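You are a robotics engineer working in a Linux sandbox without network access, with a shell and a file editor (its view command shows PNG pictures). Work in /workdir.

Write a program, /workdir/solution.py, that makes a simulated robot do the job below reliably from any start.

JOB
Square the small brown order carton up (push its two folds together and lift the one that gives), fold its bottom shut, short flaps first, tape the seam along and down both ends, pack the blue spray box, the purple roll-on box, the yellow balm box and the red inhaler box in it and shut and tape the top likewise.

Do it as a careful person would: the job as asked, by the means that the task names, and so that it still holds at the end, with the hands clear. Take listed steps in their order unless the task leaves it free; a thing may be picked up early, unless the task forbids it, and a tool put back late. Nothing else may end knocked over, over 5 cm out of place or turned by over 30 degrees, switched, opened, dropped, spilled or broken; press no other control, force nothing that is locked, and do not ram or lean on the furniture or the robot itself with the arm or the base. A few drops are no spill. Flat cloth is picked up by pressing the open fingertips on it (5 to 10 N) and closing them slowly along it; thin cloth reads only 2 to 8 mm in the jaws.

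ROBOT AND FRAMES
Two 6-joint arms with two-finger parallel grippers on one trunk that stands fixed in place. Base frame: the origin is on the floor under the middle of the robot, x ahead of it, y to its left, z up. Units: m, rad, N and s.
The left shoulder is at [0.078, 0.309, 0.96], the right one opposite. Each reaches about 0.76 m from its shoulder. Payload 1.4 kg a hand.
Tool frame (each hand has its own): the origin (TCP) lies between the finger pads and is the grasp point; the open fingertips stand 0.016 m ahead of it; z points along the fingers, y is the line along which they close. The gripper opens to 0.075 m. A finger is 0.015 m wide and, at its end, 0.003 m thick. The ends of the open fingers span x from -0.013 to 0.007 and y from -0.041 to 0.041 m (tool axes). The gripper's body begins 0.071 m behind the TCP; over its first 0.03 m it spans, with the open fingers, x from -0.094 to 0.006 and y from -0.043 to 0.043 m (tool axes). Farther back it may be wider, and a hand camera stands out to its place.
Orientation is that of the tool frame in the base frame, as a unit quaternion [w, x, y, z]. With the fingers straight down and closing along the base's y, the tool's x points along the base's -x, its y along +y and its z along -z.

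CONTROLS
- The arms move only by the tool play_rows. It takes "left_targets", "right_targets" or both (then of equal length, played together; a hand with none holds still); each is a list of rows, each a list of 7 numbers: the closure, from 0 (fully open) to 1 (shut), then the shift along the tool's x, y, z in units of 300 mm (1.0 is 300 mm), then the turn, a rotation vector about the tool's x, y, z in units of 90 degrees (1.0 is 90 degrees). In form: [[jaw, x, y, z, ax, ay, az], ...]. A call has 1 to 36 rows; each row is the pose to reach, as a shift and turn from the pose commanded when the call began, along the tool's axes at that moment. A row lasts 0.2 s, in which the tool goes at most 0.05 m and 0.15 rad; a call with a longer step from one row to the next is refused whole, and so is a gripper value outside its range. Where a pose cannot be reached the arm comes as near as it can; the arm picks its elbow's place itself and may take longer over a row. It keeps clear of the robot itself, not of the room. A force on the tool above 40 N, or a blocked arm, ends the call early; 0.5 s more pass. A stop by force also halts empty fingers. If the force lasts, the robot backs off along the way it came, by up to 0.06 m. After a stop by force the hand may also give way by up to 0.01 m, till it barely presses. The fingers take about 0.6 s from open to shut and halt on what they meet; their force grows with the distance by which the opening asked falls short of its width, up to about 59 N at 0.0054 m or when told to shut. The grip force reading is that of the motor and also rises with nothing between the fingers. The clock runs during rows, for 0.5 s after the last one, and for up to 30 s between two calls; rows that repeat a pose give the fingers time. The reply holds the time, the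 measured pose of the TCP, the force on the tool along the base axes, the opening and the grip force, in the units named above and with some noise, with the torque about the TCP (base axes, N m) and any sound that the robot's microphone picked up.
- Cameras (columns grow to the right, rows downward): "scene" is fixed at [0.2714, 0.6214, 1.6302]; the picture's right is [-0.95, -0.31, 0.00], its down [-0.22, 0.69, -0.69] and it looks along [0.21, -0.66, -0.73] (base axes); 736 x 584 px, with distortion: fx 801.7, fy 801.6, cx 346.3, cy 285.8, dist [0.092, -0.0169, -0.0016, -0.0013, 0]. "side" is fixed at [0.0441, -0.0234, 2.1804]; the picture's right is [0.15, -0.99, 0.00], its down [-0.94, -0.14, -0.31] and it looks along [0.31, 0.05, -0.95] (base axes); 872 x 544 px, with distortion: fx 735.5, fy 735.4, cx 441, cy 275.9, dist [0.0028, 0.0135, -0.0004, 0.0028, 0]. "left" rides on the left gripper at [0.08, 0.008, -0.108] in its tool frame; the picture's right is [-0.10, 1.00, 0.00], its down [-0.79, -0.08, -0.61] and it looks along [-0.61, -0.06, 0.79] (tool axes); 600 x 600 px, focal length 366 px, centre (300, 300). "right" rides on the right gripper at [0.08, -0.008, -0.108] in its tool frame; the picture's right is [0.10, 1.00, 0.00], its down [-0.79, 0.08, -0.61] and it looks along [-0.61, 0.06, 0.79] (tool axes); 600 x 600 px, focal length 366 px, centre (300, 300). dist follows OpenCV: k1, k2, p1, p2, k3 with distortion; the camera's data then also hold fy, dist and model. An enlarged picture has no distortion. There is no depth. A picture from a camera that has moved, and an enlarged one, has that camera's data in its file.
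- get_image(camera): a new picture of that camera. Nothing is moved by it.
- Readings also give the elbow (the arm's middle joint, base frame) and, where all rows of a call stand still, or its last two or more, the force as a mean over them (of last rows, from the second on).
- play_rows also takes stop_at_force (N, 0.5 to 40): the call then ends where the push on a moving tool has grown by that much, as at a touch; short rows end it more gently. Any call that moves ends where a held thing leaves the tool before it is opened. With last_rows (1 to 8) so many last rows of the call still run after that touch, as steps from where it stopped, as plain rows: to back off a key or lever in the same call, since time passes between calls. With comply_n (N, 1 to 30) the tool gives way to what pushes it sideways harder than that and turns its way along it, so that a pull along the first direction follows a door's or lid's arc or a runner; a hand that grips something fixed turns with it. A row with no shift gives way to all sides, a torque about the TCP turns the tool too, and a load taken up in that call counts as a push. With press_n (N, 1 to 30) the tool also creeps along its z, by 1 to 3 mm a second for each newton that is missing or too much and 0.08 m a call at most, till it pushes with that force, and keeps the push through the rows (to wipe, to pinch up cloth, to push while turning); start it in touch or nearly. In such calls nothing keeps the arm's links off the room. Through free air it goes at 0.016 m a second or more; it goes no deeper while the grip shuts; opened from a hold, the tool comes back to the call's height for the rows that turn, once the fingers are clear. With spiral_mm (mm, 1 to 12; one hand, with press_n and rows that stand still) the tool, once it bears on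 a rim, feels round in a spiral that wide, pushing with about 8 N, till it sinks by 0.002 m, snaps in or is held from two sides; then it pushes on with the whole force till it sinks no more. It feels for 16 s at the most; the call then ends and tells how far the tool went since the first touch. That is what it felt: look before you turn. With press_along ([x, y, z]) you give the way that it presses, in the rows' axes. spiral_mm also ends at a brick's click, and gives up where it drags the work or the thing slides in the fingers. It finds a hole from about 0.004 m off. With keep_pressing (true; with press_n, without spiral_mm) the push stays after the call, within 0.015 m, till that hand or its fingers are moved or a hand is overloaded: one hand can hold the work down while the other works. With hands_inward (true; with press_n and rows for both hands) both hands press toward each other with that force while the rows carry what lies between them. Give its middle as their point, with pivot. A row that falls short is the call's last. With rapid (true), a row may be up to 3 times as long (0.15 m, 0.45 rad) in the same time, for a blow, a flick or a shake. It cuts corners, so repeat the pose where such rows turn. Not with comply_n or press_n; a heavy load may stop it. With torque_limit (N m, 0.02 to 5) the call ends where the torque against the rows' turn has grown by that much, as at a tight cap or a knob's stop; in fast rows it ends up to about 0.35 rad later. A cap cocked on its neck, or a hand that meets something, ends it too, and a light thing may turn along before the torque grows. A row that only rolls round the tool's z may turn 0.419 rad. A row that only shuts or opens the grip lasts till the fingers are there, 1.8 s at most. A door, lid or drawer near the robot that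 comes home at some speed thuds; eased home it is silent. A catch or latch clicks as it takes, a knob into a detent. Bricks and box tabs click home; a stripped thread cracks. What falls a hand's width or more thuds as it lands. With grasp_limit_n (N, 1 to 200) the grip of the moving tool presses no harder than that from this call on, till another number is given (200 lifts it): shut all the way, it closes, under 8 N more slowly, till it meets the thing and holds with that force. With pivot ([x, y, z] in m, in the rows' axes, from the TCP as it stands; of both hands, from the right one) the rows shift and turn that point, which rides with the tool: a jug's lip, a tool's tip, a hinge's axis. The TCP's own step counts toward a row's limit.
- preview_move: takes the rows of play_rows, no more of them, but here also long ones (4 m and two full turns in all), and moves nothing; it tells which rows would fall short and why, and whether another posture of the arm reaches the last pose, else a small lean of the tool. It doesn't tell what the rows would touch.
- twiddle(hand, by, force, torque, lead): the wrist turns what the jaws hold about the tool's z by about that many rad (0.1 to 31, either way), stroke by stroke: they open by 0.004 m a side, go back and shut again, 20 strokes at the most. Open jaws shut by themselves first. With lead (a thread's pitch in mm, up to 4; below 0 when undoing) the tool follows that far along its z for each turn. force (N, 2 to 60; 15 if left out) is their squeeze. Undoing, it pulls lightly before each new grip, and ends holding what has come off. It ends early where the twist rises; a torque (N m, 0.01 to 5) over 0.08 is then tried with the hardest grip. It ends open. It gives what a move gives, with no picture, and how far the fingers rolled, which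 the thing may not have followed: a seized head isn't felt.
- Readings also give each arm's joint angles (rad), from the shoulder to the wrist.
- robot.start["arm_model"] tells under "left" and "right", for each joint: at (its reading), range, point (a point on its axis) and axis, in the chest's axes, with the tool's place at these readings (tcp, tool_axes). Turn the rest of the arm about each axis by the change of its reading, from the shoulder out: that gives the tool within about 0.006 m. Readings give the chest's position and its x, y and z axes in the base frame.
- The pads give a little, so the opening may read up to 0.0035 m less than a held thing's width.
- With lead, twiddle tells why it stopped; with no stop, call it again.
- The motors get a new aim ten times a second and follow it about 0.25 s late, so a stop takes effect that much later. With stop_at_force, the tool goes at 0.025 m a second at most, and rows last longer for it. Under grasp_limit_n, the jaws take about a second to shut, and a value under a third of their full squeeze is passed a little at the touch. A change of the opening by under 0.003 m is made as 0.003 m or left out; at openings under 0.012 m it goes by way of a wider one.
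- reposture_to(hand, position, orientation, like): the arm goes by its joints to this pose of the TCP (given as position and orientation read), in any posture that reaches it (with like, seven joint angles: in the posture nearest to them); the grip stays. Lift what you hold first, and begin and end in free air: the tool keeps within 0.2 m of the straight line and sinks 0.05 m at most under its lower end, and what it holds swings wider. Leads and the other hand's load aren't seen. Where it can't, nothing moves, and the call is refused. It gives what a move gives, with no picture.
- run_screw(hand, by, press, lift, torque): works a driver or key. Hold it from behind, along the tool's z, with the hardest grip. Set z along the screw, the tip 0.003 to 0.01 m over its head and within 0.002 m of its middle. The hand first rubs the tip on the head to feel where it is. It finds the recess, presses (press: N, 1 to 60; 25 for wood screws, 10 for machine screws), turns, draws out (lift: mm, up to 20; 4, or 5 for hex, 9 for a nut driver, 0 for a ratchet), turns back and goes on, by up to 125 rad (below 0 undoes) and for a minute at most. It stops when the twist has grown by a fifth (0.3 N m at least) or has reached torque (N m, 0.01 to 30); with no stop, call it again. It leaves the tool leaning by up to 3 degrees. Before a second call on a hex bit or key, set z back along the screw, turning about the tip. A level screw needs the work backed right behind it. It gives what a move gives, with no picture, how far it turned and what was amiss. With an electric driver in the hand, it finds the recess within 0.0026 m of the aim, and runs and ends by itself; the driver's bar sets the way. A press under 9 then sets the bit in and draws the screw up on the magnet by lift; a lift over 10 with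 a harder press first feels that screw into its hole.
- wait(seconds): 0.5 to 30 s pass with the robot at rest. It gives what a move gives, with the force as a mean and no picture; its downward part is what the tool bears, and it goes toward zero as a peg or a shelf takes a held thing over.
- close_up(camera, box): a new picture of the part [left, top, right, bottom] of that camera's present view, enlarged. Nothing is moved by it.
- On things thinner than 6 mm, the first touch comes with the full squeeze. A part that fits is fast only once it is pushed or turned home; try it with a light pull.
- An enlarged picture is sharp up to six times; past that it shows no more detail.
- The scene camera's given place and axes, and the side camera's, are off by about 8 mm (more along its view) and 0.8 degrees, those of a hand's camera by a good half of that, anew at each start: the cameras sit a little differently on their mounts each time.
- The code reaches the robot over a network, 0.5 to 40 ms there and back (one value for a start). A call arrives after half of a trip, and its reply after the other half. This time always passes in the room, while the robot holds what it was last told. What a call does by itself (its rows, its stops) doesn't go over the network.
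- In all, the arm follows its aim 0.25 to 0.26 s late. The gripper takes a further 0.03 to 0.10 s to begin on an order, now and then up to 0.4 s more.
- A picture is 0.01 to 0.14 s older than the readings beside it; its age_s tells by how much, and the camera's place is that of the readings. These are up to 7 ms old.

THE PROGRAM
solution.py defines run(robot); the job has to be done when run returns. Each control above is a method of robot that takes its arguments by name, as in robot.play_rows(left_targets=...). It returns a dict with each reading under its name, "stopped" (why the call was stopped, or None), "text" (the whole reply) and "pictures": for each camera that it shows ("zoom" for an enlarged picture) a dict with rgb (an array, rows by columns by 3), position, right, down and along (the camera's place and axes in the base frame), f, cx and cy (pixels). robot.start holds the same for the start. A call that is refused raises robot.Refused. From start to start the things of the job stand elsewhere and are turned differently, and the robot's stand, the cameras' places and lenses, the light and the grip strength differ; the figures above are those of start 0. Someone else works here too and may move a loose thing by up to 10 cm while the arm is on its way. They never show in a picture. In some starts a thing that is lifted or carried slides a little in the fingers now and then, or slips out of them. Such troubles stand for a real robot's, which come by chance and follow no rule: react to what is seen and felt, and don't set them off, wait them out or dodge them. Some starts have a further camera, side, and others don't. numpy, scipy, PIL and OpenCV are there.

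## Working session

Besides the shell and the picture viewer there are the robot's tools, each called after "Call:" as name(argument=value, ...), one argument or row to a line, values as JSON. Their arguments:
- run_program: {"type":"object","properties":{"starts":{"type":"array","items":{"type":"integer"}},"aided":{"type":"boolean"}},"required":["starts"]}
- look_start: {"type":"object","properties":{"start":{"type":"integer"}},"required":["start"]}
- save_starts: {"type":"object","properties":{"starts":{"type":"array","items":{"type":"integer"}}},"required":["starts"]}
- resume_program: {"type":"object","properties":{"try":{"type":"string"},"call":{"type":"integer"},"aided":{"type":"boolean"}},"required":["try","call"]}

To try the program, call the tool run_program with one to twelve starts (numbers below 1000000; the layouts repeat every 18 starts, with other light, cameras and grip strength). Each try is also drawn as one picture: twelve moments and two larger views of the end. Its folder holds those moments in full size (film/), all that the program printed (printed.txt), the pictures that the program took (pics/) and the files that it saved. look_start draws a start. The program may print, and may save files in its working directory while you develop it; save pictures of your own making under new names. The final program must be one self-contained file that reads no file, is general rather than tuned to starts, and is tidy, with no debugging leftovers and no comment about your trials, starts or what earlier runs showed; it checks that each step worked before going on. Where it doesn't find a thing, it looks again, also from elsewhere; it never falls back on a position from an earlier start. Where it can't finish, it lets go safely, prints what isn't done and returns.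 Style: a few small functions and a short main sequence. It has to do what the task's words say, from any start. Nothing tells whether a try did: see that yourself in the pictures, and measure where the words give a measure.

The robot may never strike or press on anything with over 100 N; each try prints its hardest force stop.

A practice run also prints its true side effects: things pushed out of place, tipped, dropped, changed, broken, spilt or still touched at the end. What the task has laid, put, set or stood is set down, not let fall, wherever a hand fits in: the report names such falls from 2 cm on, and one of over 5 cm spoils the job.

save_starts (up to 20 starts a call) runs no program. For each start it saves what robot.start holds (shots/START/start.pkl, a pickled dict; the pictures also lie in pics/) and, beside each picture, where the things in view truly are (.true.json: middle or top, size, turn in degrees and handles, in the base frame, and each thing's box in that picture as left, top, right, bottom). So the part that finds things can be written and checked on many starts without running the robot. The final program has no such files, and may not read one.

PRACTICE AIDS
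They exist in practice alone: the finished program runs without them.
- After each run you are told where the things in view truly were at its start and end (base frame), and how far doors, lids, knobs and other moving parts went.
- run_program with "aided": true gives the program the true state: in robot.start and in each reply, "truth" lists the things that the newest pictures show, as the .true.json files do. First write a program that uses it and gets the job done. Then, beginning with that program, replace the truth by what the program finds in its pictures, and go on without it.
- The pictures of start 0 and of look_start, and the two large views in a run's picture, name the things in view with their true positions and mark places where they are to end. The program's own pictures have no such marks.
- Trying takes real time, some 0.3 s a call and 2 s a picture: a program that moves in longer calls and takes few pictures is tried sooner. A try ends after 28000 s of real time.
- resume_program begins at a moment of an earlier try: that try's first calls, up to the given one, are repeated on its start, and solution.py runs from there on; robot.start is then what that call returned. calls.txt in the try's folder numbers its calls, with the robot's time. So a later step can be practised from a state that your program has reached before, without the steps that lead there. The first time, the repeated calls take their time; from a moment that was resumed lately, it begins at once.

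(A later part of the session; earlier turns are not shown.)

```bash
cd /workdir && cat src/p7*.py src/p8*.py src/p9*.py x/b.py
```

```text
# ---------------------------------------------------------------------------- the standing carton
# Its frame has x along the seam, toward the left hand, and y toward the right shoulder.

FAR, LEFT_END, NEAR, RIGHT_END = range(4)
TOP = (LONG_WALL + CARD) / 2
LEGS = LONG_WALL / 2 + FLAP
CREASE = 0.2    # the torque that bends a flap
CARD_AND_TAPE = ('brown', 'orange')


def standing_pose(bot, spot=None):
    return on_table(bot.places['carton'] if spot is None else spot, TOP if bot.upright else LEGS)


def standing_carton(bot, x):
    """The shape for a spot, the angle between the walls and those of the upper flaps."""
    return carton_shape(standing_pose(bot, x[:3]), x[3], x[4:], [90 * bot.upright] * 4)


def put_standing_carton(bot, spot=None, flaps=None):
    bot.places['carton'] = bot.places['carton'] if spot is None else spot
    bot.flaps = bot.flaps if flaps is None else np.array(flaps, float)
    bot.obstacles['carton'] = standing_carton(bot, np.r_[bot.places['carton'], bot.fold, bot.flaps])


def fit_carton(bot, spot, views, reach, loose):
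    spread = np.r_[reach, reach, 400 * reach, 4, [loose] * 4]
    return Fit(bot, lambda x: standing_carton(bot, x), np.r_[spot, bot.fold, bot.flaps], spread, views, CARD_AND_TAPE,
               reach, others_than(bot, 'carton', *bot.packed))


def accept_carton(bot, fit):
    if fit.quality > 0.55 and fit.support > 80 and (fit.doubt[:3] < [0.002, 0.002, 1]).all():
        bot.fold = fit.x[3]
        put_standing_carton(bot, fit.x[:3], fit.x[4:])
        fit.teach()
        return True


def track_carton(bot, *arms, loose=10):
    """Looks at the standing carton; loose tells how far its flaps may be from where they should."""
    spot = bot.places['carton']
    middle = at(standing_pose(bot), 0.03 * Z)
    views = [bot.look(arm) for arm in arms] + bot.look_fixed(middle, 0.25)
    if accept_carton(bot, fit_carton(bot, spot, views, 0.015, loose)):
        return
    for slopes in (None, (35, 70), (50, 85)):
        if slopes:
            check(not any(arm.busy for arm in bot.arms), 'the carton is not where it should be')
            rest(*bot.arms)
            views = [look_at(arm, middle, distances=(0.33, 0.45), slopes=slopes, margin=0.09) for arm in bot.arms]
            rest(*bot.arms)
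            views += bot.look_fixed()
        size = (LONG, WIDE, middle[2] - TABLE + 0.05)
        found = locate(views, CARD_AND_TAPE, size, Map(spot[:2], (0.25, 0.25)), spot[2] + np.arange(-90, 90, 6))[1]
        fits = [fit_carton(bot, start, views, 0.04, 30) for start in (spot, found)]
        if accept_carton(bot, max(fits, key=lambda fit: fit.support)):
            return
    raise Trouble('the standing carton is not clearly seen')


def approach(bot, stations):
    """Brings hands to poses in the carton's frame, with given openings, and looks at it from there."""
    start = bot.places['carton']
    for arm, (T, opening) in sorted(stations.items(), key=lambda station: -station[0].side):
        arm.travel(standing_pose(bot) @ T, opening)
    track_carton(bot, *stations)
    check(near_spot(bot.places['carton'], start, 0.012, 5), 'the carton has moved')
    return standing_pose(bot)


def flap_frame(bot, k, angle):
    """At the middle of an upper flap's hinge: x along it, y toward its free edge, z outward."""
    return carton_shape(np.eye(4), bot.fold, [angle] * 4)[0][3 * k + 1] @ pose(-FLAP / 2 * Y)


def pinch(bot, k, x, r, pitch, angle=0):
    """A hand's hold on a long flap that is folded by angle."""
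    unfolded = flap_frame(bot, k, 0)
    return flap_frame(bot, k, angle) @ inverse(unfolded) @ pose(unfolded[:3, 3] * [0, 1, 1] + [x, 0, r], facing(180, pitch))


def backed(T, distance):
    return T @ pose(-distance * Z)


def holds_card(arm):
    return 0.001 < arm.reading('opening') < 0.008


def work_spot(bot):
    return free_spot_near(bot, np.array([0.415, -0.17, 128]), (LONG + 0.01, WIDE + 0.01), 0.1, 0.017)


def flap_hold(bot, K, carried, tilts):
    """The best way to pinch the far flap of the carton at K and to take it through the poses carried.

    The tool may begin tilted about the hinge's direction; the carton then follows that tilt first.
    """
    choices = list(itertools.product((0.01, 0.04, -0.02), (52, 65, 40, 30), tilts))
    options = []
    for x, pitch, tilt in choices:
        hold = pinch(bot, FAR, x, FLAP - min(0.071 * way(pitch)[1] - 0.018, 0.038), pitch, bot.flaps[FAR])
        inside = turned(K @ hold, K[:3, 0], tilt, at(K @ hold, 0 * Z))
        tilted = turned(K, K[:3, 0], tilt, at(K, [0, WIDE / 2 + CARD, -LEGS]))
        options.append([backed(inside, 0.075), inside] + [T @ hold for T in [tilted] + carried] + [backed(carried[-1] @ hold, 0.075)])
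    costs = [0.05 * abs(x - 0.01) + 5e-5 * abs(pitch - 52) + 2e-4 * tilt for x, pitch, tilt in choices]
    return bot.left.choose(options, costs, ignore=('carton',), opening=0.04)


def carry_by_flap(bot, path):
    left, (outside, inside, tilted, *carried, away) = bot.left, path
    left.travel(outside, 0.04, ignore=('carton',))
    left.settle()
    left.move(inside, step=0.01)
    left.move(tilted, step=0.012, opening=0)
    left.set_jaws(0, grasp_limit_n=40)
    check(holds_card(left), 'the flap was not gripped')
    left.move(*carried[:-1], step=0.012, angle=4)
    left.settle(rounds=1)
    left.move(carried[-1], step=0.003)
    held = holds_card(left)
    left.set_jaws(0.04)
    left.move(away, step=0.012)
    check(held, 'the carton slipped out of the fingers')


def stand_up(bot):
    """Stands the lying carton on its top flaps, so that its bottom is uppermost."""
    bot.flaps, goal = np.zeros(4), work_spot(bot)

    def plan():
        start = bot.places['carton'] + [0, 0, 180]
        spots = np.linspace(start, np.r_[goal[:2], start[2] + wrap(goal[2] - start[2])], 3)
        rolled = [on_table(spot, LEGS * way(roll)[1] + (WIDE / 2 + CARD) * way(roll)[0] + lift) @ pose(0, turn(X, roll - 90))
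                  for spot, roll, lift in zip(spots[[0, 0, 1, 2, 2, 2]], (0, 40, 70, 90, 90, 90), (0, 0.035, 0.03, 0.03, 0.012, 0))]
        return flap_hold(bot, rolled[0], rolled[1:], (4, 8, 12, 18, 26))

    start = bot.places['carton']
    hover(bot.left, plan()[0], 0.04, 0.03)
    track_lying_carton(bot, bot.left)
    check(near_spot(bot.places['carton'], start, 0.012, 5), 'the carton has moved')
    carry_by_flap(bot, plan())
    bot.lying = False
    put_standing_carton(bot, goal)
    track_carton(bot, bot.left)


def centre_carton(bot):
    """Drags the standing carton to the one place where both hands can do all their work on it."""
    for _ in range(3):
        goal = work_spot(bot)
        if near_spot(bot.places['carton'], goal, 0.012, 4):
            return

        def plan():
            spots = stroke(bot.places['carton'], goal)[0]
            return flap_hold(bot, standing_pose(bot), [standing_pose(bot, spots[1])] * 2, (0,))

        rest(bot.right)
        approach(bot, {bot.left: (inverse(standing_pose(bot)) @ plan()[0], 0.04)})
        carry_by_flap(bot, plan())
        put_standing_carton(bot, goal)
        track_carton(bot, bot.left)
    check(near_spot(bot.places['carton'], goal, 0.02, 6), 'the carton does not follow the hand')


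def true_up(bot):
    """Shears the standing carton by its long flaps till it is square, or the short flaps would jam."""
    left, right = bot.arms
    for overshoot in (2, 4, 7, 11, None):
        if abs(bot.fold - 90) < 2.5:
            return
        check(overshoot, 'the standing carton does not stay square')
        holds = {left: pinch(bot, FAR, 0.04, 0.06, 45, bot.flaps[FAR]), right: pinch(bot, NEAR, -0.05, 0.06, 62, bot.flaps[NEAR])}
        K = approach(bot, {arm: (backed(T, 0.055), 0.04) for arm, T in holds.items()})
        bot.move({arm: [K @ T] for arm, T in holds.items()}, step=0.01)
        bot.settle(left, right)
        bot.move({left: [], right: []}, opening=0)
        wanted = 90 + (overshoot if bot.fold < 90 else -1)
        right.move_by(K[:3, :3] @ (way(wanted) - way(bot.fold)) * WIDE, step=0.004)
        bot.settle(left, right, ignore=(Z, K[:3, 1]), rounds=2)
        bot.move({left: [], right: []}, opening=0.04)
        bot.move({arm: [backed(arm.goal, 0.055)] for arm in bot.arms}, step=0.012)
        bot.fold = 90
        track_carton(bot, left, right)


# ---------------------------------------------------------------------------- folding the flaps

def against_flap(bot, k, angle, r, aside, R, tip=TIP):
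    """The tool with tip on a flap's outer face, r from the hinge; the push that folds the flap; tip."""
    F = flap_frame(bot, k, angle)
    return tip_at(at(F, [0, r, CARD / 2]) + aside, R, tip), -CREASE / r * F[:3, 2], tip


def push_flaps(bot, K, steps, share=1, **how):
    """Takes hands to poses, with pushes, that are given in the carton's frame K."""
    bot.move({arm: [K @ T] for arm, (T, _, _) in steps.items()}, **how,
             pushes={arm: (share * K[:3, :3] @ force, tip) for arm, (_, force, tip) in steps.items()})


def fold_short_flaps(bot):
    """Folds both short flaps at once, lest the carton slide; the open right fingers then hold both down."""
    left, right = bot.arms

    def by_left(angle):
        r, pitch = (np.interp(angle, (0, 42, 97), values) for values in ((0.064, 0.054, 0.038), (10, 25, 25)))
        return against_flap(bot, LEFT_END, angle, r, 0.012 * Y, facing(180, pitch))

    def by_right(angle):
        r, y, pitch = (np.interp(angle, (0, 42, 95), values) for values in ((0.066, 0.058, 0.0625), (0.025, 0.025, 0.038), (62, 70, 76)))
        return against_flap(bot, RIGHT_END, angle, r, y * Y, facing(-90, pitch), TIP - OPEN / 2 * Y)

    start = np.clip(min(bot.flaps[[LEFT_END, RIGHT_END]]), 0, 30)
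    ready = {left: shifted(by_left(start)[0], 0.015 * X), right: shifted(by_right(start)[0], -0.015 * X)}
    K = approach(bot, {left: (shifted(ready[left], [0.03, 0, 0.03]), 0.05), right: (shifted(ready[right], 0.04 * Z), OPEN)})
    bot.move({arm: [K @ T] for arm, T in ready.items()}, step=0.012)
    bot.settle(left, right)
    push_flaps(bot, K, {left: by_left(start), right: by_right(start)}, 0, step=0.005)
    for angle in [angle for angle in (10, 25, 42) if angle > start]:
        push_flaps(bot, K, {left: by_left(angle), right: by_right(angle)}, step=0.005)
    for angle in (70, 97):
        push_flaps(bot, K, {left: by_left(angle)}, step=0.006)
    for angle in (60, 78, 95):
        push_flaps(bot, K, {right: by_right(angle)}, step=0.006)
    left.press(0 * Z, K @ shifted(by_left(97)[0], [0.03, 0, 0.035]), K @ shifted(by_left(97)[0], [0.09, 0, 0.06]), step=0.012)
    right.press(-2 * CREASE / 0.0625 * Z)
    right.settle(rounds=2)
    bot.flaps[[LEFT_END, RIGHT_END]] = 95
    put_standing_carton(bot)


def roll_long_flap(bot, k):
    """The left fingers pinch a long flap at its end and roll it most of the way shut."""
    left, start = bot.left, bot.flaps[k]
    K = approach(bot, {left: (backed(pinch(bot, k, 0.087, 0.055, 20, start), 0.06), 0.04)})
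    start = bot.flaps[k]
    left.move(K @ backed(pinch(bot, k, 0.087, 0.055, 20, start), 0.04))
    left.settle()
    left.move(K @ pinch(bot, k, 0.087, 0.055, 20, start), step=0.008)
    left.set_jaws(0, grasp_limit_n=40)
    check(holds_card(left), 'a long flap was not gripped')
    left.press(-3 * Z)
    left.move(*[K @ pinch(bot, k, 0.087, 0.055, 20, angle) for angle in np.linspace(start, 68, 6)[1:]], step=0.006, angle=3.5)
    bot.flaps[k] = 68
    put_standing_carton(bot)
    return K


def slip_off(bot, K, k, angle):
    T = K @ pinch(bot, k, 0.087, 0.055, 20, angle)
    bot.left.press(0 * Z, T, step=0.01)
    bot.left.set_jaws(0.016)
    bot.left.move(T, shifted(T, 0.06 * K[:3, 0]), step=0.01)


def on_far_flap(bot, angle):
    return against_flap(bot, FAR, angle, 0.042, -0.043 * X, facing(-90, 76))


def press_far_flap(bot, K):
    """The right fingers leave the short flaps, which the far one now holds, and press that flat."""
    right, above = bot.right, shifted(on_far_flap(bot, 68)[0], 0.03 * Z)
    right.press(0 * Z, shifted(right.goal, 0.055 * Z), step=0.012)
    right.move(K @ above, step=0.012, opening=0)
    right.settle()
    push_flaps(bot, K, {right: on_far_flap(bot, 68)}, step=0.005)
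    slip_off(bot, K, FAR, 68)
    right.press(-14 * Z, K @ on_far_flap(bot, 90)[0], step=0.005)
    bot.flaps[FAR] = 90
    put_standing_carton(bot)


def press_near_flap(bot, K):
    """One left finger folds the near flap flat, and the other one lands on the far flap."""
    left = bot.left

    def fork(angle):
        return against_flap(bot, NEAR, angle, 0.057, 0.05 * X, facing(180, 35), TIP - 0.02 * Y)

    bot.wait(5)
    slip_off(bot, K, NEAR, 42)
    left.move(K @ shifted(fork(35)[0], [0.08, 0.015, 0.04]), K @ shifted(fork(35)[0], [0, 0.015, 0.015]), step=0.015, opening=0.04)
    left.settle()
    for angle, share in ((50, 1), (70, 1.4), (90, 2.3)):
        push_flaps(bot, K, {left: fork(angle)}, share, step=0.006)
    left.press(-11 * Z)
    bot.right.press(0 * Z, shifted(bot.right.goal, 0.06 * Z), step=0.012)
    bot.flaps[NEAR] = 90
    put_standing_carton(bot)


def fold_flaps(bot):
    """Shuts the upper end, short flaps first; the left hand keeps holding it."""
    centre_carton(bot)
    true_up(bot)
    fold_short_flaps(bot)
    press_far_flap(bot, roll_long_flap(bot, FAR))
    press_near_flap(bot, roll_long_flap(bot, NEAR))

# ---------------------------------------------------------------------------- the tape gun

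GUN_MIDDLE, GUN_PLAN = np.array([0.025, -0.005, 0]), (0.31, 0.125)
GUN_BALLS = np.concatenate([[np.r_[ROLL + 0.028 * way(angle), 0.03] for angle in range(0, 360, 60)],
                            chain([-0.14, -0.017, 0, 0.019], [-0.03, -0.017, 0, 0.019], 5),
                            chain([0.128, -0.037, -0.011, 0.018], [0.128, -0.037, 0.011, 0.018], 2)])
GUN_JAWS = 0.045


def gun_grip(heading, lean, along=-0.06):
    return pose([along, HANDLE[1], -0.006], facing(heading, 90 - lean))


WORK_GRIP = gun_grip(180, 0)
SHIFT_GRIPS = [gun_grip(0, lean, along) for lean, along in ((22, -0.06), (32, -0.06), (42, -0.06), (50, -0.06), (16, -0.053))]


def best_gun_grip(bot, grips, *spots):
    """The first of the grips that serves well at all spots, if any does."""
    options = np.array([on_table(spot, GUN_LEVEL + lift) for spot in spots for lift in (0, 0.05)]) @ np.array(grips)[:, None]
    scores = bot.right.rate(options, ignore=('gun',), opening=GUN_JAWS)
    return next((grip for grip, score in zip(grips, scores) if score > 0.004), None)


def track_gun(bot, *arms):
    spot = bot.places['gun']
    middle = on_table(spot, GUN_LEVEL)[:3, 3]
    try:
        find_gun(bot, [bot.look(arm) for arm in arms] + bot.look_fixed(middle, 0.25), spot)
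    except Trouble:
        find_gun(bot, [look_at(bot.right, middle, distances=(0.3, 0.45), slopes=(40, 85))] + bot.look_fixed())


def holds_gun(bot):
    return len(bot.right.cargo) == len(GUN_BALLS) and abs(bot.right.reading('opening') - 0.024) < 0.008


def bear_gun(bot, grip):
    bot.grip, bot.right.cargo = grip, np.c_[at(inverse(grip), GUN_BALLS[:, :3]), GUN_BALLS[:, 3]]
    bot.right.weight = (4 * Z, at(inverse(grip), GUN_MIDDLE))


def pick_gun(bot, grip):
    """Grips and lifts the tape gun; false if it is not where it was."""
    right, start = bot.right, bot.places['gun']
    hover(right, on_table(start, GUN_LEVEL) @ grip, GUN_JAWS)
    track_gun(bot, right)
    if not near_spot(bot.places['gun'], start, 0.012, 5):
        return False
    T = on_table(bot.places['gun'], GUN_LEVEL) @ grip
    right.move(right.raised(T, 0.045))
    right.settle()
    right.move(T, step=0.008)
    right.settle(rounds=2)
    right.set_jaws(0, grasp_limit_n=200)
    del bot.obstacles['gun']
    bear_gun(bot, grip)
    check(holds_gun(bot), 'the tape gun was not gripped')
    right.move(shifted(T, 0.01 * Z), step=0.004)
    right.move(right.raised(T, 0.05), right.raised(T, 0.11), step=0.015)
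    return True


def lay_gun_down(bot, spot):
    right, T = bot.right, on_table(spot, GUN_LEVEL) @ bot.grip
    right.travel(right.raised(T, 0.11))
    right.move(right.raised(T, 0.05), shifted(T, 0.015 * Z), step=0.012)
    right.settle(rounds=1)
    right.move(T, step=0.003)
    let_go(right, GUN_JAWS)
    bot.places['gun'], bot.obstacles['gun'] = spot, gun_bulk(on_table(spot, GUN_LEVEL))
    right.move(right.raised(T, 0.045), right.raised(T, 0.09), step=0.015)
    track_gun(bot, right)


def parking_spots(bot):
    """Where the gun is out of the way and the wrist can turn far enough for the working grip."""
    spots = np.array([spot_of(pose(bot.right.shoulder + r * way(azimuth), turn(Z, azimuth + swing)) @ pose(-WORK_GRIP[:3, 3]))
                      for r in np.arange(0.26, 0.45, 0.03) for azimuth in range(-105, -15, 4) for swing in (73, 80, 90)])
    gap, inside = footing(bot, spots, GUN_PLAN, ('gun',))
    apart = np.linalg.norm((spots - work_spot(bot))[:, :2], axis=1)
    return spots[np.argsort(-np.minimum(gap, 0.04) - 5 * np.minimum(inside - 0.1, 0) - 0.1 * np.minimum(apart, 0.36))][:40]


def shift_gun(bot, goals):
    """Carries the gun to the first goal that one grip will do for."""
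    grips = ((goal, best_gun_grip(bot, SHIFT_GRIPS, bot.places['gun'], goal)) for goal in goals)
    goal, grip = next((found for found in grips if found[1] is not None), (None, None))
    check(grip is not None, 'there is no way to move the tape gun')
    if pick_gun(bot, grip):
        bot.places.setdefault('home', bot.places['gun'])
        lay_gun_down(bot, goal)


def take_gun(bot):
    for _ in range(5):
        if best_gun_grip(bot, [WORK_GRIP], bot.places['gun']) is None:
            shift_gun(bot, (spot for spot in parking_spots(bot) if best_gun_grip(bot, [WORK_GRIP], spot) is not None))
        elif pick_gun(bot, WORK_GRIP):
            bot.places.setdefault('home', bot.places['gun'])
            return
    raise Trouble('the tape gun could not be taken')


def return_gun(bot):
    for _ in range(4):
        if near_spot(bot.places['gun'], bot.places['home'], 0.02, 10):
            return
        shift_gun(bot, [bot.places['home'] + [0, 0, swing] for swing in (0, -5, 5)])
    raise Trouble('the tape gun is not back in its place')


# ---------------------------------------------------------------------------- taping

END, CREST = LONG / 2 + CARD + 0.012, TOP + CARD / 2 + 0.012    # where the roller's middle runs
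TAPE_END = TOP - 0.047


def gun_pose(x, z, tilt):
    """The gun in the carton's frame, with its roller at x and z and its handle tilt above level."""
    R = np.column_stack([-X, Z, Y]) @ turn(Z, -tilt)
    return pose([x, 0, z] - R @ ROLLER, R)


def gauge_gun(bot):
    """Looks how the gun sits in the fingers."""
    right = bot.right
    G = right.place @ inverse(bot.grip)
    handle = pose(WORK_GRIP[:3, 3])

    def placed(x):
        return G @ handle @ nudged(np.eye(4), x) @ inverse(handle)

    views = [bot.look(arm) for arm in bot.arms] + bot.look_fixed(G[:3, 3], 0.22)
    fit = Fit(bot, lambda x: gun_shape(placed(x)), np.zeros(6), [0.008, 0.003, 0.005, 0.03, 0.1, 0.03], views, ('orange', 'red'), 0.015,
              others_than(bot))
    check(holds_gun(bot) and fit.support > 40, 'the tape gun is not seen in the hand')
    bear_gun(bot, inverse(placed(fit.x)) @ right.place)
    return fit


def roll(bot, K, x, z, tilt, force, counter=None, **how):
    """Takes the roller to x and z, where it pushes with force; the left hand may push with counter."""
    pushes = {bot.right: (K[:3, :3] @ force, at(inverse(bot.grip), ROLLER))}
    if counter is not None:
        pushes[bot.left] = (K[:3, :3] @ counter, TIP)
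    bot.move({arm: [K @ gun_pose(x, z, tilt) @ bot.grip] * (arm is bot.right) for arm in pushes}, pushes=pushes,
             **{'step': 0.005, 'angle': 2, **how})


def hold_far_flap(bot, K):
    """The left fingertips steady the carton beside the tape's way."""
    left = bot.left
    choices = list(itertools.product((0.01, -0.02, -0.05), (135, 120, 105, 90), (45, 35, 25)))
    holds = [K @ tip_at([x, -0.052, TOP + CARD / 2], facing(heading, pitch)) for x, heading, pitch in choices]
    way_on = [K @ gun_pose(*place) for place in ((0, CREST, 78), (0.085, CREST, 42), (END, TOP, 40), (END, TAPE_END, 38))]
    bot.obstacles['gun'] = joined([gun_bulk(G) for G in way_on])
    above, hold = left.choose([[shifted(T, 0.03 * Z), T] for T in holds], [0.03 * abs(x) - 1e-4 * pitch for x, _, pitch in choices],
                              ignore=('carton',), opening=0.016)
    del bot.obstacles['gun']
    left.travel(above, 0.016)
    left.move(shifted(hold, 0.008 * Z), step=0.008)
    left.settle(rounds=2)
    left.press(-12 * Z, hold, step=0.004)


def lay_tape(bot):
    """Runs the roller up one end, along the seam and down the other end, and pulls the tape off."""
    left, right = bot.arms
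    right.travel(standing_pose(bot) @ gun_pose(-END - 0.035, CREST + 0.02, 83) @ bot.grip)
    track_carton(bot, left, loose=3)
    K = standing_pose(bot)
    gauge_gun(bot)
    roll(bot, K, -END - 0.012, TAPE_END, 83, 0 * X, step=0.012)
    right.settle()
    roll(bot, K, -END, TAPE_END, 83, 6 * X, [-3.5, 0, -14])
    roll(bot, K, -END, TOP, 83, 6 * X + Z)
    roll(bot, K, -END + 0.004, CREST, 83, 3 * X, [-1, 0, -12])
    roll(bot, K, -0.09, CREST, 80, [2, 0, -6])
    roll(bot, K, -0.07, CREST, 80, [2, 0, -12])
    roll(bot, K, -0.005, CREST, 78, [2, 0, -12])
    left.press(0 * Z)
    left.move_by(K[:3, :3] @ [0.03, 0, 0.03], step=0.01)
    hold_far_flap(bot, K)
    right.settle(ignore=(Z, K[:3, 0]), rounds=1)
    for x, tilt in ((0.04, 62), (0.085, 42)):
        roll(bot, K, x, CREST, tilt, [2, 0, -12])
        right.settle(ignore=(Z, K[:3, 0]), rounds=1)
    roll(bot, K, 0.1, CREST, 40, [1, 0, -7])
    roll(bot, K, END - 0.003, TOP + 0.004, 40, [-1, 0, -3])
    roll(bot, K, END, TOP - 0.008, 39, [-6, 0, -2], [3, 0, -12])
    roll(bot, K, END, TAPE_END, 38, [-6, 0, -2])
    roll(bot, K, END, TAPE_END, 38, 0 * X, [0, 0, -12])
    roll(bot, K, END + 0.055, TAPE_END, 45, 0 * X)
    left.press(0 * Z)
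    bot.move({arm: [arm.raised(arm.goal, 0.06)] for arm in bot.arms}, step=0.012)


def tape_seam(bot):
    take_gun(bot)
    lay_tape(bot)
    lay_gun_down(bot, bot.places['gun'])


# ---------------------------------------------------------------------------- the job

STEPS = [('get its bearings', calibrate), ('find the things', survey), ('slide the carton aside', shift_carton_aside),
         ('stand the boxes aside', store_boxes), ('bring the carton back', bring_carton_back),
         ('square the carton', square_carton), ('stand the carton up', stand_up), ('fold the bottom', fold_flaps),
         ('tape the bottom', tape_seam)]


def run(robot):
    bot = Bot(robot)
    for name, step in STEPS:
        step(bot)
watch('lay_tape'); mark('take_gun'); mark('hold_far_flap')
_g=gauge_gun
def gauge_gun(bot):
    try: _g(bot)
    finally:
        keep_views('gauge',4)
        for v in SEEN[-4:]: cv2.imwrite('my_g_%s.jpg'%v.camera,overlay(v,gun_shape(bot.right.place@inverse(bot.grip))))
def extra(bot):
    left=bot.left; K=standing_pose(bot)
    push_flaps(bot,K,{left:against_flap(bot, NEAR, 90, 0.057, 0.05 * X, facing(180, 35), TIP - 0.02 * Y)},2.3,step=0.006)
    left.press(-11 * Z)
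    bot.right.press(0 * Z, shifted(bot.right.goal, 0.06 * Z), step=0.012)
    bot.flaps[NEAR] = 90
    put_standing_carton(bot); dump(bot,'8')
    tape_seam(bot); dump(bot,'9')
    snap(bot,'end',at(K,0*Z)); cv2.imwrite('my_l.jpg',look_at(left,at(K,0.1*X),distances=(0.25,0.4),slopes=(20,45)).rgb[...,::-1])
```

```bash
cd /workdir && cat src/p5*.py src/p6*.py
```

```text
# ---------------------------------------------------------------------------- sliding, clamping, carrying

TABLE_FRICTION = 0.27
FINGER_ROOTS = np.array([[x, y, -0.05] for x in (0.006, -0.094) for y in (-0.024, 0.024)])
TURN_RATE = {'carton': 200, 'box': 330}    # degrees that a flat thing follows for each metre that it slides


def table_spot(bot, x, y, heading):
    return spot_of(bot.table @ pose([x, y, 0], turn(Z, heading)))


def in_table(bot, spot):
    return spot_of(inverse(bot.table) @ on_table(spot))


def near_spot(a, b, distance, angle):
    return np.linalg.norm(a[:2] - b[:2]) < distance and abs(wrap(a[2] - b[2], 180)) < angle


def footing(bot, spots, size, ignore):
    """For a rectangle at each spot, the gap to other things and how far its middle is on the table."""
    spots = np.asarray(spots)
    u, v = (np.linspace(-side / 2, side / 2, int(side / 0.02) + 2) for side in size[:2])
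    rim = np.array([(a, b, 0.005, 1) for a in u for b in v if a in u[[0, -1]] or b in v[[0, len(v) // 2, -1]]])
    frames = hinge(2, np.radians(spots[..., 2]), spots * [1, 1, 0] + TABLE * Z)
    gap = gap_to_shape(rim @ frames.swapaxes(-1, -2) * [1, 1, 1, 0], others_than(bot, *ignore))
    middle = at(inverse(bot.table), frames[..., :3, 3])[..., :2] - [bot.table_size[0] / 2, 0]
    return gap, (bot.table_size / 2 - np.abs(middle)).min(-1)


def stroke(start, goal, via=None):
    """Spots along a way on the table, turning evenly with the distance."""
    corners = np.array([start[:2]] + ([] if via is None else [via]) + [goal[:2]])
    along = np.r_[0, np.cumsum(np.linalg.norm(np.diff(corners, axis=0), axis=1) + 1e-6)]
    return np.c_[corners, start[2] + wrap(goal[2] - start[2], 180) * along / along[-1]], along[-1]


def can_slide(bot, name, size, spots):
    """Whether the way keeps off other things and on the table, or gets no worse than it begins."""
    fine = np.concatenate([np.linspace(a, b, 7) for a, b in zip(spots, spots[1:])])
    gap, inside = footing(bot, fine, size, (name,))
    return gap.min() > min(gap[0] - 0.002, 0.006) and inside.min() > min(inside[0] - 0.002, 0.045)


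def free_ways(bot, name, size, goal):
    """Ways to slide a thing to goal, with a detour where it has to turn much; the best come first."""
    start = bot.places[name]
    needed = abs(wrap(goal[2] - start[2], 180)) / TURN_RATE['carton' if name == 'carton' else 'box']
    vias = [(start + goal)[:2] / 2 + r * way(a)[:2] for r in (0.03, 0.05, 0.07, 0.1) for a in range(0, 360, 30)]
    ways = sorted((stroke(start, goal, via) for via in [None] + vias), key=lambda w: max(w[1], 3 * needed - 2 * w[1]))
    return (spots for spots, _ in ways[:40 if name == 'carton' else 12] if can_slide(bot, name, size, spots))


def slide_grip(arm, name, size, spots):
    """The best way to press open fingertips on a flat thing all along spots, in its top's frame."""
    if name == 'carton':
        points, swings = [np.array([x, y, 0]) for x in (0, -0.07, 0.07) for y in (0, -0.04)], range(0, 360, 30)
    else:
        points, swings = [0 * X, 0.02 * X, -0.02 * X], [a + b for a in (0, 180) for b in (0, 20, -20, 40, -40, 55, -55)]
    choices = list(itertools.product(points, swings, (0, 12, -12, 24, -24, 36, -36, -48)))
    grips = np.array([tip_at(point, facing(swing, 90 - lean)) for point, swing, lean in choices])
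    tops = np.array([on_table(spot, size[2]) for spot in spots])
    scores = arm.rate(tops @ grips[:, None], ignore=(name, 'table'), opening=0.07,
                      touch=joined([bot_table(arm), block_on_table(spots[0], size)]))
    best = (scores - [0.02 * np.linalg.norm(point) + 5e-5 * abs(lean) for point, _, lean in choices]).argmax()
    return grips[best] if scores[best] > 0.006 else None


def bot_table(arm):
    return arm.bot.obstacles['table']


def slide(arm, name, size, spots, grip, force=11):
    """Drags a flat thing through spots with the fingertips, which are above the first."""
    poses = [on_table(spot, size[2]) @ grip for spot in spots]
    arm.move(shifted(poses[0], 0.008 * Z))
    arm.settle()
    arm.press(-force * Z, poses[0], step=0.004)
    for a, b, T in zip(spots, spots[1:], poses[1:]):
        arm.press(-force * Z + TABLE_FRICTION * force * unit(np.r_[(b - a)[:2], 1e-9]))
        arm.move(T, step=0.012, angle=4)
    arm.press(0 * Z)
    arm.move(arm.raised(poses[-1], 0.03), arm.raised(poses[-1], 0.09))
    del arm.bot.obstacles[name]


def hover(arm, T, opening, height=0.09):
    """Brings a hand above T, and the other one out of its way."""
    rest(*[other for other in arm.bot.arms if other is not arm and not other.busy])
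    arm.travel(arm.raised(T, height), opening)


def track_flat_carton(bot, *arms):
    spot = bot.places['carton']
    middle = np.r_[spot[:2], TABLE]
    views = [bot.look(arm) for arm in arms] + bot.look_fixed(middle, 0.3)
    fit = Fit(bot, lying_carton, spot, [0.02, 0.02, 8], views, ('brown',), 0.03, others_than(bot, 'carton'))
    if fit.quality < 0.55 or fit.support < 80 or (fit.doubt > [0.002, 0.002, 1]).any():
        views.append(look_at(bot.right, middle, distances=(0.3, 0.45), slopes=(50, 85)))
        fit.x = find_flat_carton(bot, views)
    put_flat_carton(bot, fit.x)


def slide_carton(bot, goal, distance, angle):
    """Brings the flat carton near a spot, stroke by stroke."""
    arm = bot.right
    for _ in range(8):
        start = bot.places['carton']
        if near_spot(start, goal, distance, angle):
            return
        grips = ((spots, slide_grip(arm, 'carton', FLAT_CARTON, spots))
                 for spots in free_ways(bot, 'carton', FLAT_CARTON, goal))
        spots, grip = next((found for found in grips if found[1] is not None), (None, None))
        check(grip is not None, 'there is no way to slide the carton')
        hover(arm, on_table(start, FLAT_CARTON[2]) @ grip, 0.07, 0.15)
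        track_flat_carton(bot, arm)
        if near_spot(bot.places['carton'], start, 0.01, 3):
            hover(arm, on_table(start, FLAT_CARTON[2]) @ grip, 0.07, 0.06)
            slide(arm, 'carton', FLAT_CARTON, spots, grip)
            put_flat_carton(bot, spots[-1])
            arm.move(arm.raised(arm.goal, 0.08))
            track_flat_carton(bot, arm)
    check(near_spot(bot.places['carton'], goal, 2 * distance, 2 * angle), 'the carton does not follow the hand')


def shift_carton_aside(bot):
    """Makes room in the middle of the table by sliding the carton toward the tape gun."""
    spots = np.array([table_spot(bot, 0.105, y, -90) for y in np.arange(-0.25, 0.1, 0.005)])
    gap, _ = footing(bot, spots, FLAT_CARTON, ('carton',) + BOXES)
    slide_carton(bot, spots[(gap > 0.02).argmax()], 0.015, 5)


class Clamp:
    """Both hands' shut fingertips on the two ends of a thing's x axis, which rolls between them.

    frames are the thing's poses along the way and rolls how far it has rolled at each.
    """

    def __init__(self, bot, name, contact, frames, rolls, size):
        self.bot, self.frames, self.paths, self.signs, self.score = bot, np.array(frames), {}, {}, 1
        toward_left = 1 if frames[0][1, 0] > 0 else -1
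        for arm in bot.arms:
            sign = self.signs[arm] = -arm.side * toward_left
            tools, costs = clamp_tools(sign, tuple(contact), tuple(rolls))
            options = self.frames @ tools
            scores = arm.rate(options, ignore=(name,), opening=0, touch=blocks((frames[0], size)))
            best = (np.minimum(scores, 0.012) - costs - (scores < 0.004)).argmax()
            self.paths[arm], self.score = options[best], min(self.score, min(scores[best], 0.012) - costs[best] / 2)
            if scores[best] < 0.004:
                self.score = -1
                return

    def outside(self, index, distance):
        return {arm: shifted(path[index], distance * self.signs[arm] * self.frames[index][:3, 0])
                for arm, path in self.paths.items()}

    def hover(self, height):
        for arm, T in self.outside(0, 0.012).items():
            arm.travel(arm.raised(T, height), 0)

    def squeeze(self, index, force, lift=0, **how):
        """Pushes toward the other hand's tips, since the soft arms would else slip past each other."""
        left, right = self.bot.arms
        axis = self.frames[index][:3, :3] @ self.frames[max(index - 1, 0)][:3, :3].T @ unit(
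            at(right.place, TIP) - at(left.place, TIP))
        self.bot.move({arm: [path[index]] for arm, path in self.paths.items()}, **how,
                      pushes={arm: (lift / 2 * Z - force * arm.side * axis, TIP) for arm in self.paths})

    def play(self, force, weight, height):
        self.bot.move({arm: [T] for arm, T in self.outside(0, 0.012).items()}, step=0.015)
        self.bot.settle(*self.paths)
        self.bot.move({arm: [T] for arm, T in self.outside(0, 0.002).items()}, step=0.004)
        self.squeeze(0, force, step=0.003)
        for index in range(1, len(self.frames)):
            self.squeeze(index, force, weight * (index < len(self.frames) - 1), step=0.008, angle=4)
        self.squeeze(len(self.frames) - 1, 0, step=0.003)
        self.bot.move({arm: [T, arm.raised(T, height)] for arm, T in self.outside(-1, 0.014).items()}, step=0.015)


@functools.cache
def clamp_tools(sign, contact, rolls):
    """Ways to hold a tool against one end, in the thing's frames, and what speaks against each."""
    point, tools, costs = np.array(contact) * [sign, 1, 1], [], []
    for lean, spin in itertools.product((35, 45, 57), (-115, -90, -60, -30, 0, 30, 60, 90, 115)):
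        R = facing(90 + 90 * sign, 90 - lean, spin)
        ahead = -sign * R[0]
        tip = np.array([-0.001, 0, 0.016]) + [0.007, 0.003, 0] * np.clip(5 * ahead, -1, 1)
        if ((FINGER_ROOTS - tip) @ ahead).max() < -0.018:
            for follow, start in itertools.product((1, 0.7, 0.4), range(-75, 46, 15)):
                tools.append([tip_at(point, turn(X, start + (follow - 1) * roll) @ R, tip) for roll in rolls])
                costs.append(0.008 * (1 - follow) + 1e-4 * abs(lean - 45))
    return np.array(tools), np.array(costs)


def stood_up(spots):
    """Where flat boxes come to stand when they are rolled to their right."""
    return spots + (BOX[1] + BOX[2]) / 2 * way(spots[..., 2] - 90)


def room_to_stand(bot, colour, spots):
    gap, inside = footing(bot, stood_up(spots), BOX, (colour,))
    return (gap > 0.006) & (inside > 0.04)


def tumbling(bot, colour, spot):
    """The better of the two ways to stand a flat box on a long side: the clamp and where it ends."""
    found, size, rolls = [], box_size(True), (0, 15, 35, 55, 75, 90)
    spots = np.array([spot, spot + [0, 0, 180]])
    for spot in spots[room_to_stand(bot, colour, spots)]:
        start = on_table(spot, size[2] / 2)
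        frames = [shifted(turned(start, start[:3, 0], roll, at(start, -size / 2 * [0, 1, 1])), 0.003 * (0 < roll < 90) * Z)
                  for roll in rolls]
        found.append((Clamp(bot, colour, (size[0] / 2, 0.022, -0.002), frames, rolls, size), stood_up(spot)))
    return max(found, key=lambda way_up: way_up[0].score, default=(None, None))


def tumble(bot, colour):
    start = bot.places[colour]
    tumbling(bot, colour, start)[0].hover(0.1)
    track_box(bot, colour, *bot.arms)
    if not (bot.flat[colour] and near_spot(bot.places[colour], start, 0.01, 6)):
        return
    clamp, end = tumbling(bot, colour, bot.places[colour])
    check(clamp and clamp.score > 0, 'the %s box cannot be stood up where it is' % colour)
    clamp.hover(0.06)
    clamp.play(next(bot.squeezes.setdefault(colour, itertools.cycle((6.5, 8, 9.5, 5)))), 1.5, 0.06)
    put_box(bot, colour, end, False)
    track_box(bot, colour, *bot.arms)


def slide_box(bot, arm, colour, spots, grip):
    size = box_size(True)
    hover(arm, on_table(spots[0], size[2]) @ grip, 0.07)
    track_box(bot, colour, arm)
    if bot.flat[colour] and near_spot(bot.places[colour], spots[0], 0.006, 5):
        hover(arm, on_table(spots[0], size[2]) @ grip, 0.07, 0.06)
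        slide(arm, colour, size, spots, grip)
        put_box(bot, colour, spots[-1], True)
        track_box(bot, colour, arm)


def slide_to_tumble(bot, colour, wanted):
    """A short slide to where a flat box can be stood up well, as the details for slide_box."""
    start, size = bot.places[colour], box_size(True)
    goals = np.array([table_spot(bot, x, y, 0)[:2].tolist() + [heading] for x in np.arange(0.05, 0.3, 0.02)
                      for y in np.arange(-0.1, 0.32, 0.02) for heading in range(30, 151, 15)])
    length = np.maximum(np.linalg.norm((goals - start)[:, :2], axis=1), np.abs(wrap(goals[:, 2] - start[2], 180)) / TURN_RATE['box'])
    goals = goals[np.argsort(0.4 * length + np.linalg.norm(goals[:, :2] - [0.38, -0.02], axis=1) + np.abs(goals[:, 2] - 90) / 500)]
    gap, _ = footing(bot, goals, size + [0.04, 0, 0], (colour,))
    goals = goals[(gap > 0.006) & np.any([room_to_stand(bot, colour, goals + [0, 0, flip]) for flip in (0, 180)], 0)]
    ways = (next(free_ways(bot, colour, size, goal), None) for goal in goals[:150])
    for spots in itertools.islice((spots for spots in ways if spots is not None), 12):
        clamp, _ = tumbling(bot, colour, spots[-1])
        for arm in bot.arms if clamp and clamp.score > wanted else ():
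            grip = slide_grip(arm, colour, size, spots)
            if grip is not None:
                return arm, colour, spots, grip


def slide_apart(bot, colour):
    """A slide that takes a flat box farther from its neighbours, as the details for slide_box."""
    start, size = bot.places[colour], box_size(True)
    goals = np.array([start + length * way(heading) for length in (0.03, 0.06, 0.1) for heading in range(0, 360, 20)])
    gap, _ = footing(bot, np.r_[goals, [start]], size, (colour,))
    for k in np.argsort(-gap):
        spots = stroke(start, goals[k % len(goals)])[0]
        for arm in bot.arms if gap[k] > gap[-1] + 0.012 and can_slide(bot, colour, size, spots) else ():
            grip = slide_grip(arm, colour, size, spots)
            if grip is not None:
                return arm, colour, spots, grip


def box_grips(choices, depth):
    return np.array([tip_at([offset * np.cos(np.radians(flip)), 0, BOX[2] - depth], facing(flip, 90 - lean))
                     for flip, offset, lean in choices])


def carry_grip(arm, colour, *spots):
    """The best grip on a standing box that serves at all spots: its score, pose and opening."""
    choices = list(itertools.product((0, 180), (0, -0.02, 0.02), (0, 10, -10, 20, 30, 40, 48)))
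    grips, found = box_grips(choices, 0.03), []
    options = np.array([on_table(spot, lift) for spot in spots for lift in (0, 0.04)]) @ grips[:, None]
    costs = np.array([0.05 * abs(offset) + 4e-5 * abs(lean) for _, offset, lean in choices])
    for opening in (0.06, 0.048):
        scores = np.minimum(arm.rate(options, ignore=(colour,), opening=opening), 0.008)
        best = (scores - costs - (scores < 0.001)).argmax()
        found.append((scores[best], grips[best], opening))
    return max(found, key=lambda grip: grip[0] + grip[2] / 4)


def pick_box(bot, arm, colour, grip, opening, lift):
    """Grips and lifts a standing box; false if it is not where it was."""
    start = bot.places[colour]
    hover(arm, on_table(start) @ grip, opening)
    track_box(bot, colour, arm)
    if bot.flat[colour] or not near_spot(bot.places[colour], start, 0.01, 6):
        return False
    T = on_table(np.r_[bot.places[colour][:2], start[2] + wrap(bot.places[colour][2] - start[2], 180)]) @ grip
    arm.travel(arm.raised(T, 0.045), ignore=(colour,))
    arm.settle()
    arm.move(T, step=0.008)
    arm.settle(rounds=1)
    arm.set_jaws(0, grasp_limit_n=30)
    arm.opening = 0
    check(abs(arm.reading('opening') - 0.034) < 0.005, 'the %s box was not gripped' % colour)
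    del bot.obstacles[colour]
    cells = np.array(list(itertools.product((-0.05, -0.017, 0.017, 0.05), [0], (0.018, 0.041, 0.064))))
    arm.cargo = np.c_[at(inverse(grip), cells), np.full(len(cells), 0.02)]
    arm.weight = (1.2 * Z, at(inverse(grip), BOX[2] / 2 * Z))
    arm.move(arm.raised(T, 0.03), arm.raised(T, lift), step=0.015)
    return True


def let_go(arm, opening):
    arm.weight, arm.cargo = (0 * Z, TIP), arm.cargo[:0]
    arm.move()
    arm.set_jaws(opening)


def carry_box(bot, arm, colour, goal, grip, opening):
    if not pick_box(bot, arm, colour, grip, opening, 0.1):
        return
    T = on_table(goal) @ grip
    arm.travel(arm.raised(T, 0.1))
    arm.move(arm.raised(T, 0.03), shifted(T, 0.01 * Z), step=0.015)
    arm.settle()
    arm.move(shifted(T, -0.002 * Z), step=0.003)
    let_go(arm, opening)
    put_box(bot, colour, goal, False)
    arm.move(arm.raised(T, 0.04), arm.raised(T, 0.09), step=0.015)
    track_box(bot, colour, arm)


def carry_to_any(bot, arm, colour, goals, then=None, margin=0.025):
    """The first goal to which the arm can carry a box, and from which then could take it."""
    start = bot.places[colour]
    if carry_grip(arm, colour, start)[0] < 0.001:
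        return None
    gap, inside = footing(bot, goals, BOX, (colour,))
    for spot in np.array(goals)[(gap > margin) & (inside > 0.05)][:40]:
        if then is None or carry_grip(then, colour, spot)[0] > 0.007:
            for goal in (spot, spot + [0, 0, 180]):
                score, grip, opening = carry_grip(arm, colour, start, goal)
                if score > 0.001:
                    return arm, colour, goal, grip, opening


def store_depth(bot):
    """How far in on the table the boxes wait to be packed."""
    return np.clip(at(inverse(bot.table), bot.right.shoulder)[0] + 0.58, 0.345, 0.415)


def stored(bot, colour):
    x, y, _ = in_table(bot, bot.places[colour])
    return not bot.flat[colour] and x > store_depth(bot) - 0.03 and y < 0.03


def next_box_move(bot, colours):
    """What to do next to get one of these boxes standing at the back of the table."""
    store = [table_spot(bot, store_depth(bot) + x, y, 0) for x in (0, 0.025) for y in np.arange(-0.24, 0.01, 0.01)]
    middle = [table_spot(bot, x, y, heading) for x in np.arange(0.08, 0.26, 0.03)
              for y in np.arange(-0.1, 0.4, 0.03) for heading in (0, 30, -30)]
    middle.sort(key=lambda spot: np.linalg.norm(spot[:2] - [0.37, -0.02]))
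    colours = sorted(colours, key=lambda colour: bot.places[colour][1])
    standing, flat = [c for c in colours if not bot.flat[c]], [c for c in colours if bot.flat[c]]
    for colour in standing:
        yield carry_box, carry_to_any(bot, bot.right, colour, store, margin=0.03)
    for colour in standing:
        yield carry_box, carry_to_any(bot, bot.left, colour, middle, bot.right)
    for wanted in (0.007, 0.002):
        for colour in flat:
            clamp, _ = tumbling(bot, colour, bot.places[colour])
            yield tumble, clamp and clamp.score > wanted - 0.002 and (colour,)
        for colour in flat:
            yield slide_box, slide_to_tumble(bot, colour, wanted)
    for colour in flat[::-1]:
        yield slide_box, slide_apart(bot, colour)


def store_boxes(bot):
    """Stands all boxes up at the back of the table, out of the carton's way."""
    for _ in range(30):
        colours = [colour for colour in BOXES if not stored(bot, colour)]
        if not colours:
            return
        action, details = next((move for move in next_box_move(bot, colours) if move[1]), (None, None))
        check(action, 'there is no way to move the boxes')
        action(bot, *details)
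    raise Trouble('the boxes could not be stood aside')


# ---------------------------------------------------------------------------- squaring the carton

def free_spot_near(bot, ideal, size, inside, gap=0.012):
    """The spot nearest to ideal where the carton is that far on the table and off other things."""
    shifts = np.array(sorted(itertools.product(np.arange(-0.15, 0.151, 0.005), repeat=2), key=np.linalg.norm))
    spots = ideal + np.c_[shifts, np.zeros(len(shifts))]
    gaps, insides = footing(bot, spots, size, ('carton',))
    return spots[np.minimum(np.minimum(gaps - gap, insides - inside), 0).argmax()]


def bring_carton_back(bot):
    slide_carton(bot, free_spot_near(bot, [0.385, -0.21, -105], FLAT_CARTON, 0.115), 0.012, 5)
    bot.fold = 2


def front_wall(bot):
    """The frame on the table under the middle of the wall that the carton lies on."""
    return on_table(bot.places['carton']) @ pose(-WIDE / 2 * way(bot.fold)[0] * X)


def lying_spot(front, fold):
    return spot_of(front @ pose(WIDE / 2 * way(fold)[0] * X))


def put_lying_carton(bot, spot, fold):
    bot.places['carton'], bot.fold, bot.obstacles['carton'] = spot, fold, lying_carton(spot, fold)


def track_lying_carton(bot, *arms):
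    """Finds where the carton lies on its front wall, and how far it is open."""
    front, fits = front_wall(bot), []
    middle = at(front, 0.05 * Z)
    views = [bot.look(arm) for arm in arms] + bot.look_fixed(middle, 0.28)
    for wider in (False, True):
        if wider:
            views.append(look_at(bot.right, middle, distances=(0.33, 0.45), slopes=(35, 80)))
        for fold in (5, 30, 55, 80, 105) if wider else (bot.fold,):
            fits.append(Fit(bot, lambda x: lying_carton(x[:3], x[3]), np.r_[lying_spot(front, fold), fold], [0.02, 0.02, 8, 15],
                            views, ('brown',), 0.05 if wider else 0.03, others_than(bot, 'carton')))
        fit = max(fits, key=lambda fit: fit.support)
        if fit.quality > 0.55 and fit.support > 80 and (fit.doubt < [0.002, 0.002, 1, 2]).all():
            return put_lying_carton(bot, fit.x[:3], fit.x[3])
    raise Trouble('the lying carton is not clearly seen')


def right_fold(fold):
    """Where the right fold is in the front wall's frame."""
    return LONG / 2 * X + CARD * Z + WIDE * way(fold)[[0, 2, 1]]


def fold_tool(arm, front, points, leans, spins, offset=TIP, opening=0, touch=()):
    """Poses that bring the fingertips to points, leaning away from the carton."""
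    choices = list(itertools.product(leans, spins, (0, 12, 22, 32) if arm.side > 0 else (12, 22)))
    options = [[front @ tip_at(point, turn(Z, spin) @ turn(Y, lean) @ facing(90, 90 - tilt), offset) for point in points]
               for lean, spin, tilt in choices]
    costs = [1e-4 * (abs(lean - leans[0]) + abs(spin) + tilt) for lean, spin, tilt in choices]
    return arm.choose(options, costs, ignore=('carton', 'table'), opening=opening,
                      touch=joined([arm.bot.obstacles['table'], *touch]))


def feel_table(arm, T, outward):
    """Brings the fingertips down on the table a little outward of T; gives T at the height felt."""
    beside = shifted(T, 0.015 * outward)
    arm.travel(arm.raised(shifted(beside, 0.01 * outward), 0.035), 0)
    arm.move(shifted(beside, 0.012 * Z))
    arm.settle()
    arm.press(-3 * Z, shifted(beside, -0.002 * Z), step=0.003)
    return shifted(T, (arm.place - T)[2, 3] * Z)


def back_left_fold(bot):
    """The left fingertips become a stop for the left fold."""
    front = front_wall(bot)
    leaning = lying_carton(lying_spot(front, 103), 103)
    stop = fold_tool(bot.left, front, [-LONG / 2 * X], (-52, -47), (15, -15, 30, -30), touch=[leaning])[0]
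    stop = feel_table(bot.left, stop, -front[:3, 0])
    bot.left.press(-2 * Z, shifted(stop, -0.006 * front[:3, 0]), step=0.003)
    return stop


def push_folds(bot, height):
    """Pushes the folds together and lifts the right one, whose fingertip starts at height."""
    (left, right), front, folds = bot.arms, front_wall(bot), (2, 10, 20, 30, 45, 60)
    u, lifts = front[:3, 0], fold_tool(right, front, [right_fold(fold) for fold in folds], (30, 22), (15, -15, 30, -30))
    stop = back_left_fold(bot)
    level = feel_table(right, shifted(lifts[0], -right_fold(2)[2] * Z), u)
    lifts = {fold: shifted(T, ((level - lifts[0])[2, 3] + height) * Z) for fold, T in zip(folds, lifts)}
    right.press(0 * Z, shifted(lifts[2], 0.015 * u), shifted(lifts[2], 0.008 * u), step=0.003)
    right.settle(tolerance=0.0007)

    def push(fold, force):
        bot.move({left: [stop], right: [lifts[fold]]}, step=0.005, angle=3, pushes={
            left: (force * u - 3 * Z, TIP), right: (-force * (u + np.tan(np.radians(0.55 * (fold - 2))) * Z), TIP)})

    for fold, force in ((2, 3), (2, 8), (2, 13), (2, 18), (10, 19), (20, 17), (30, 13)):
        push(fold, force)
    gives = np.linalg.norm(at(right.place, TIP) - at(left.place, TIP)) < LONG + WIDE - 0.002
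    for fold, force in ((45, 9), (60, 7), (45, 3)) if gives else ((20, 13), (10, 13), (2, 8)):
        push(fold, force)
    away = {left: shifted(stop, -0.04 * u + 0.003 * Z), right: shifted(right.goal, 0.06 * u)}
    bot.move({arm: [T, arm.raised(T, 0.06)] for arm, T in away.items()}, step=0.012,
             pushes={arm: (0 * Z, TIP) for arm in bot.arms})
    put_lying_carton(bot, lying_spot(front, 25 if gives else 2), 25 if gives else 2)


def overfold(bot, seconds):
    """Takes the walls far past square and holds them there, since their creases spring back.

    The right fingers straddle the right fold. Past square they press it down, and the left
    hand gets out of the way.
    """
    (left, right), front, opening = bot.arms, front_wall(bot), 0.02
    folds = [bot.fold] + [fold for fold in (40, 55, 70, 85) if fold > bot.fold + 5] + [100, 112, 124, 135]
    points = [right_fold(fold) - 0.018 * X + (CARD + np.interp(fold, (60, 90), (0.004, 0))) * Z for fold in folds]
    upper_tip = TIP + opening / 2 * Y
    path = fold_tool(right, front, points, (30, 38, 22), (0, 15, -15), upper_tip, opening)
    u, stop = front[:3, 0], back_left_fold(bot)
    right.travel(shifted(path[0], 0.02 * u + 0.03 * Z), opening)
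    right.move(shifted(path[0], 0.01 * u + 0.002 * Z), step=0.008)
    right.settle()
    for fold, T in zip(folds, path):
        inward, down = np.interp(fold, (85, 100, 112), (4, 3, 2)), np.interp(fold, (70, 100, 112, 135), (0, 9, 8, 2))
        backing = (stop, inward * u - 3 * Z) if fold < 105 else (shifted(stop, -0.002 * (fold - 85) * u + 0.006 * Z), 0 * Z)
        bot.move({left: [backing[0]], right: [T]}, step=0.006,
                 pushes={left: (backing[1], TIP), right: (-inward * u - down * Z, upper_tip)})
    left.move(left.raised(shifted(left.goal, -0.04 * u), 0.08))
    for _ in range(seconds // 10):
        bot.wait(10)
    right.press(0 * Z, *path[-2:-5:-1], point=upper_tip, step=0.01)
    right.move(right.raised(shifted(path[-4], 0.05 * u), 0.04), step=0.012)
    put_lying_carton(bot, lying_spot(front, 85), 85)


def square_carton(bot):
    heights, times = [0.008, 0.0095, 0.007, 0.011], [20, 40, 80, 120, 120]
    while bot.fold < 87 and heights and times:
        if bot.fold < 10:
            push_folds(bot, heights.pop(0))
        else:
            overfold(bot, times.pop(0))
        bot.wait(2)
        track_lying_carton(bot, *bot.arms)
    check(82 < bot.fold < 98, 'the carton does not stay square')
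```

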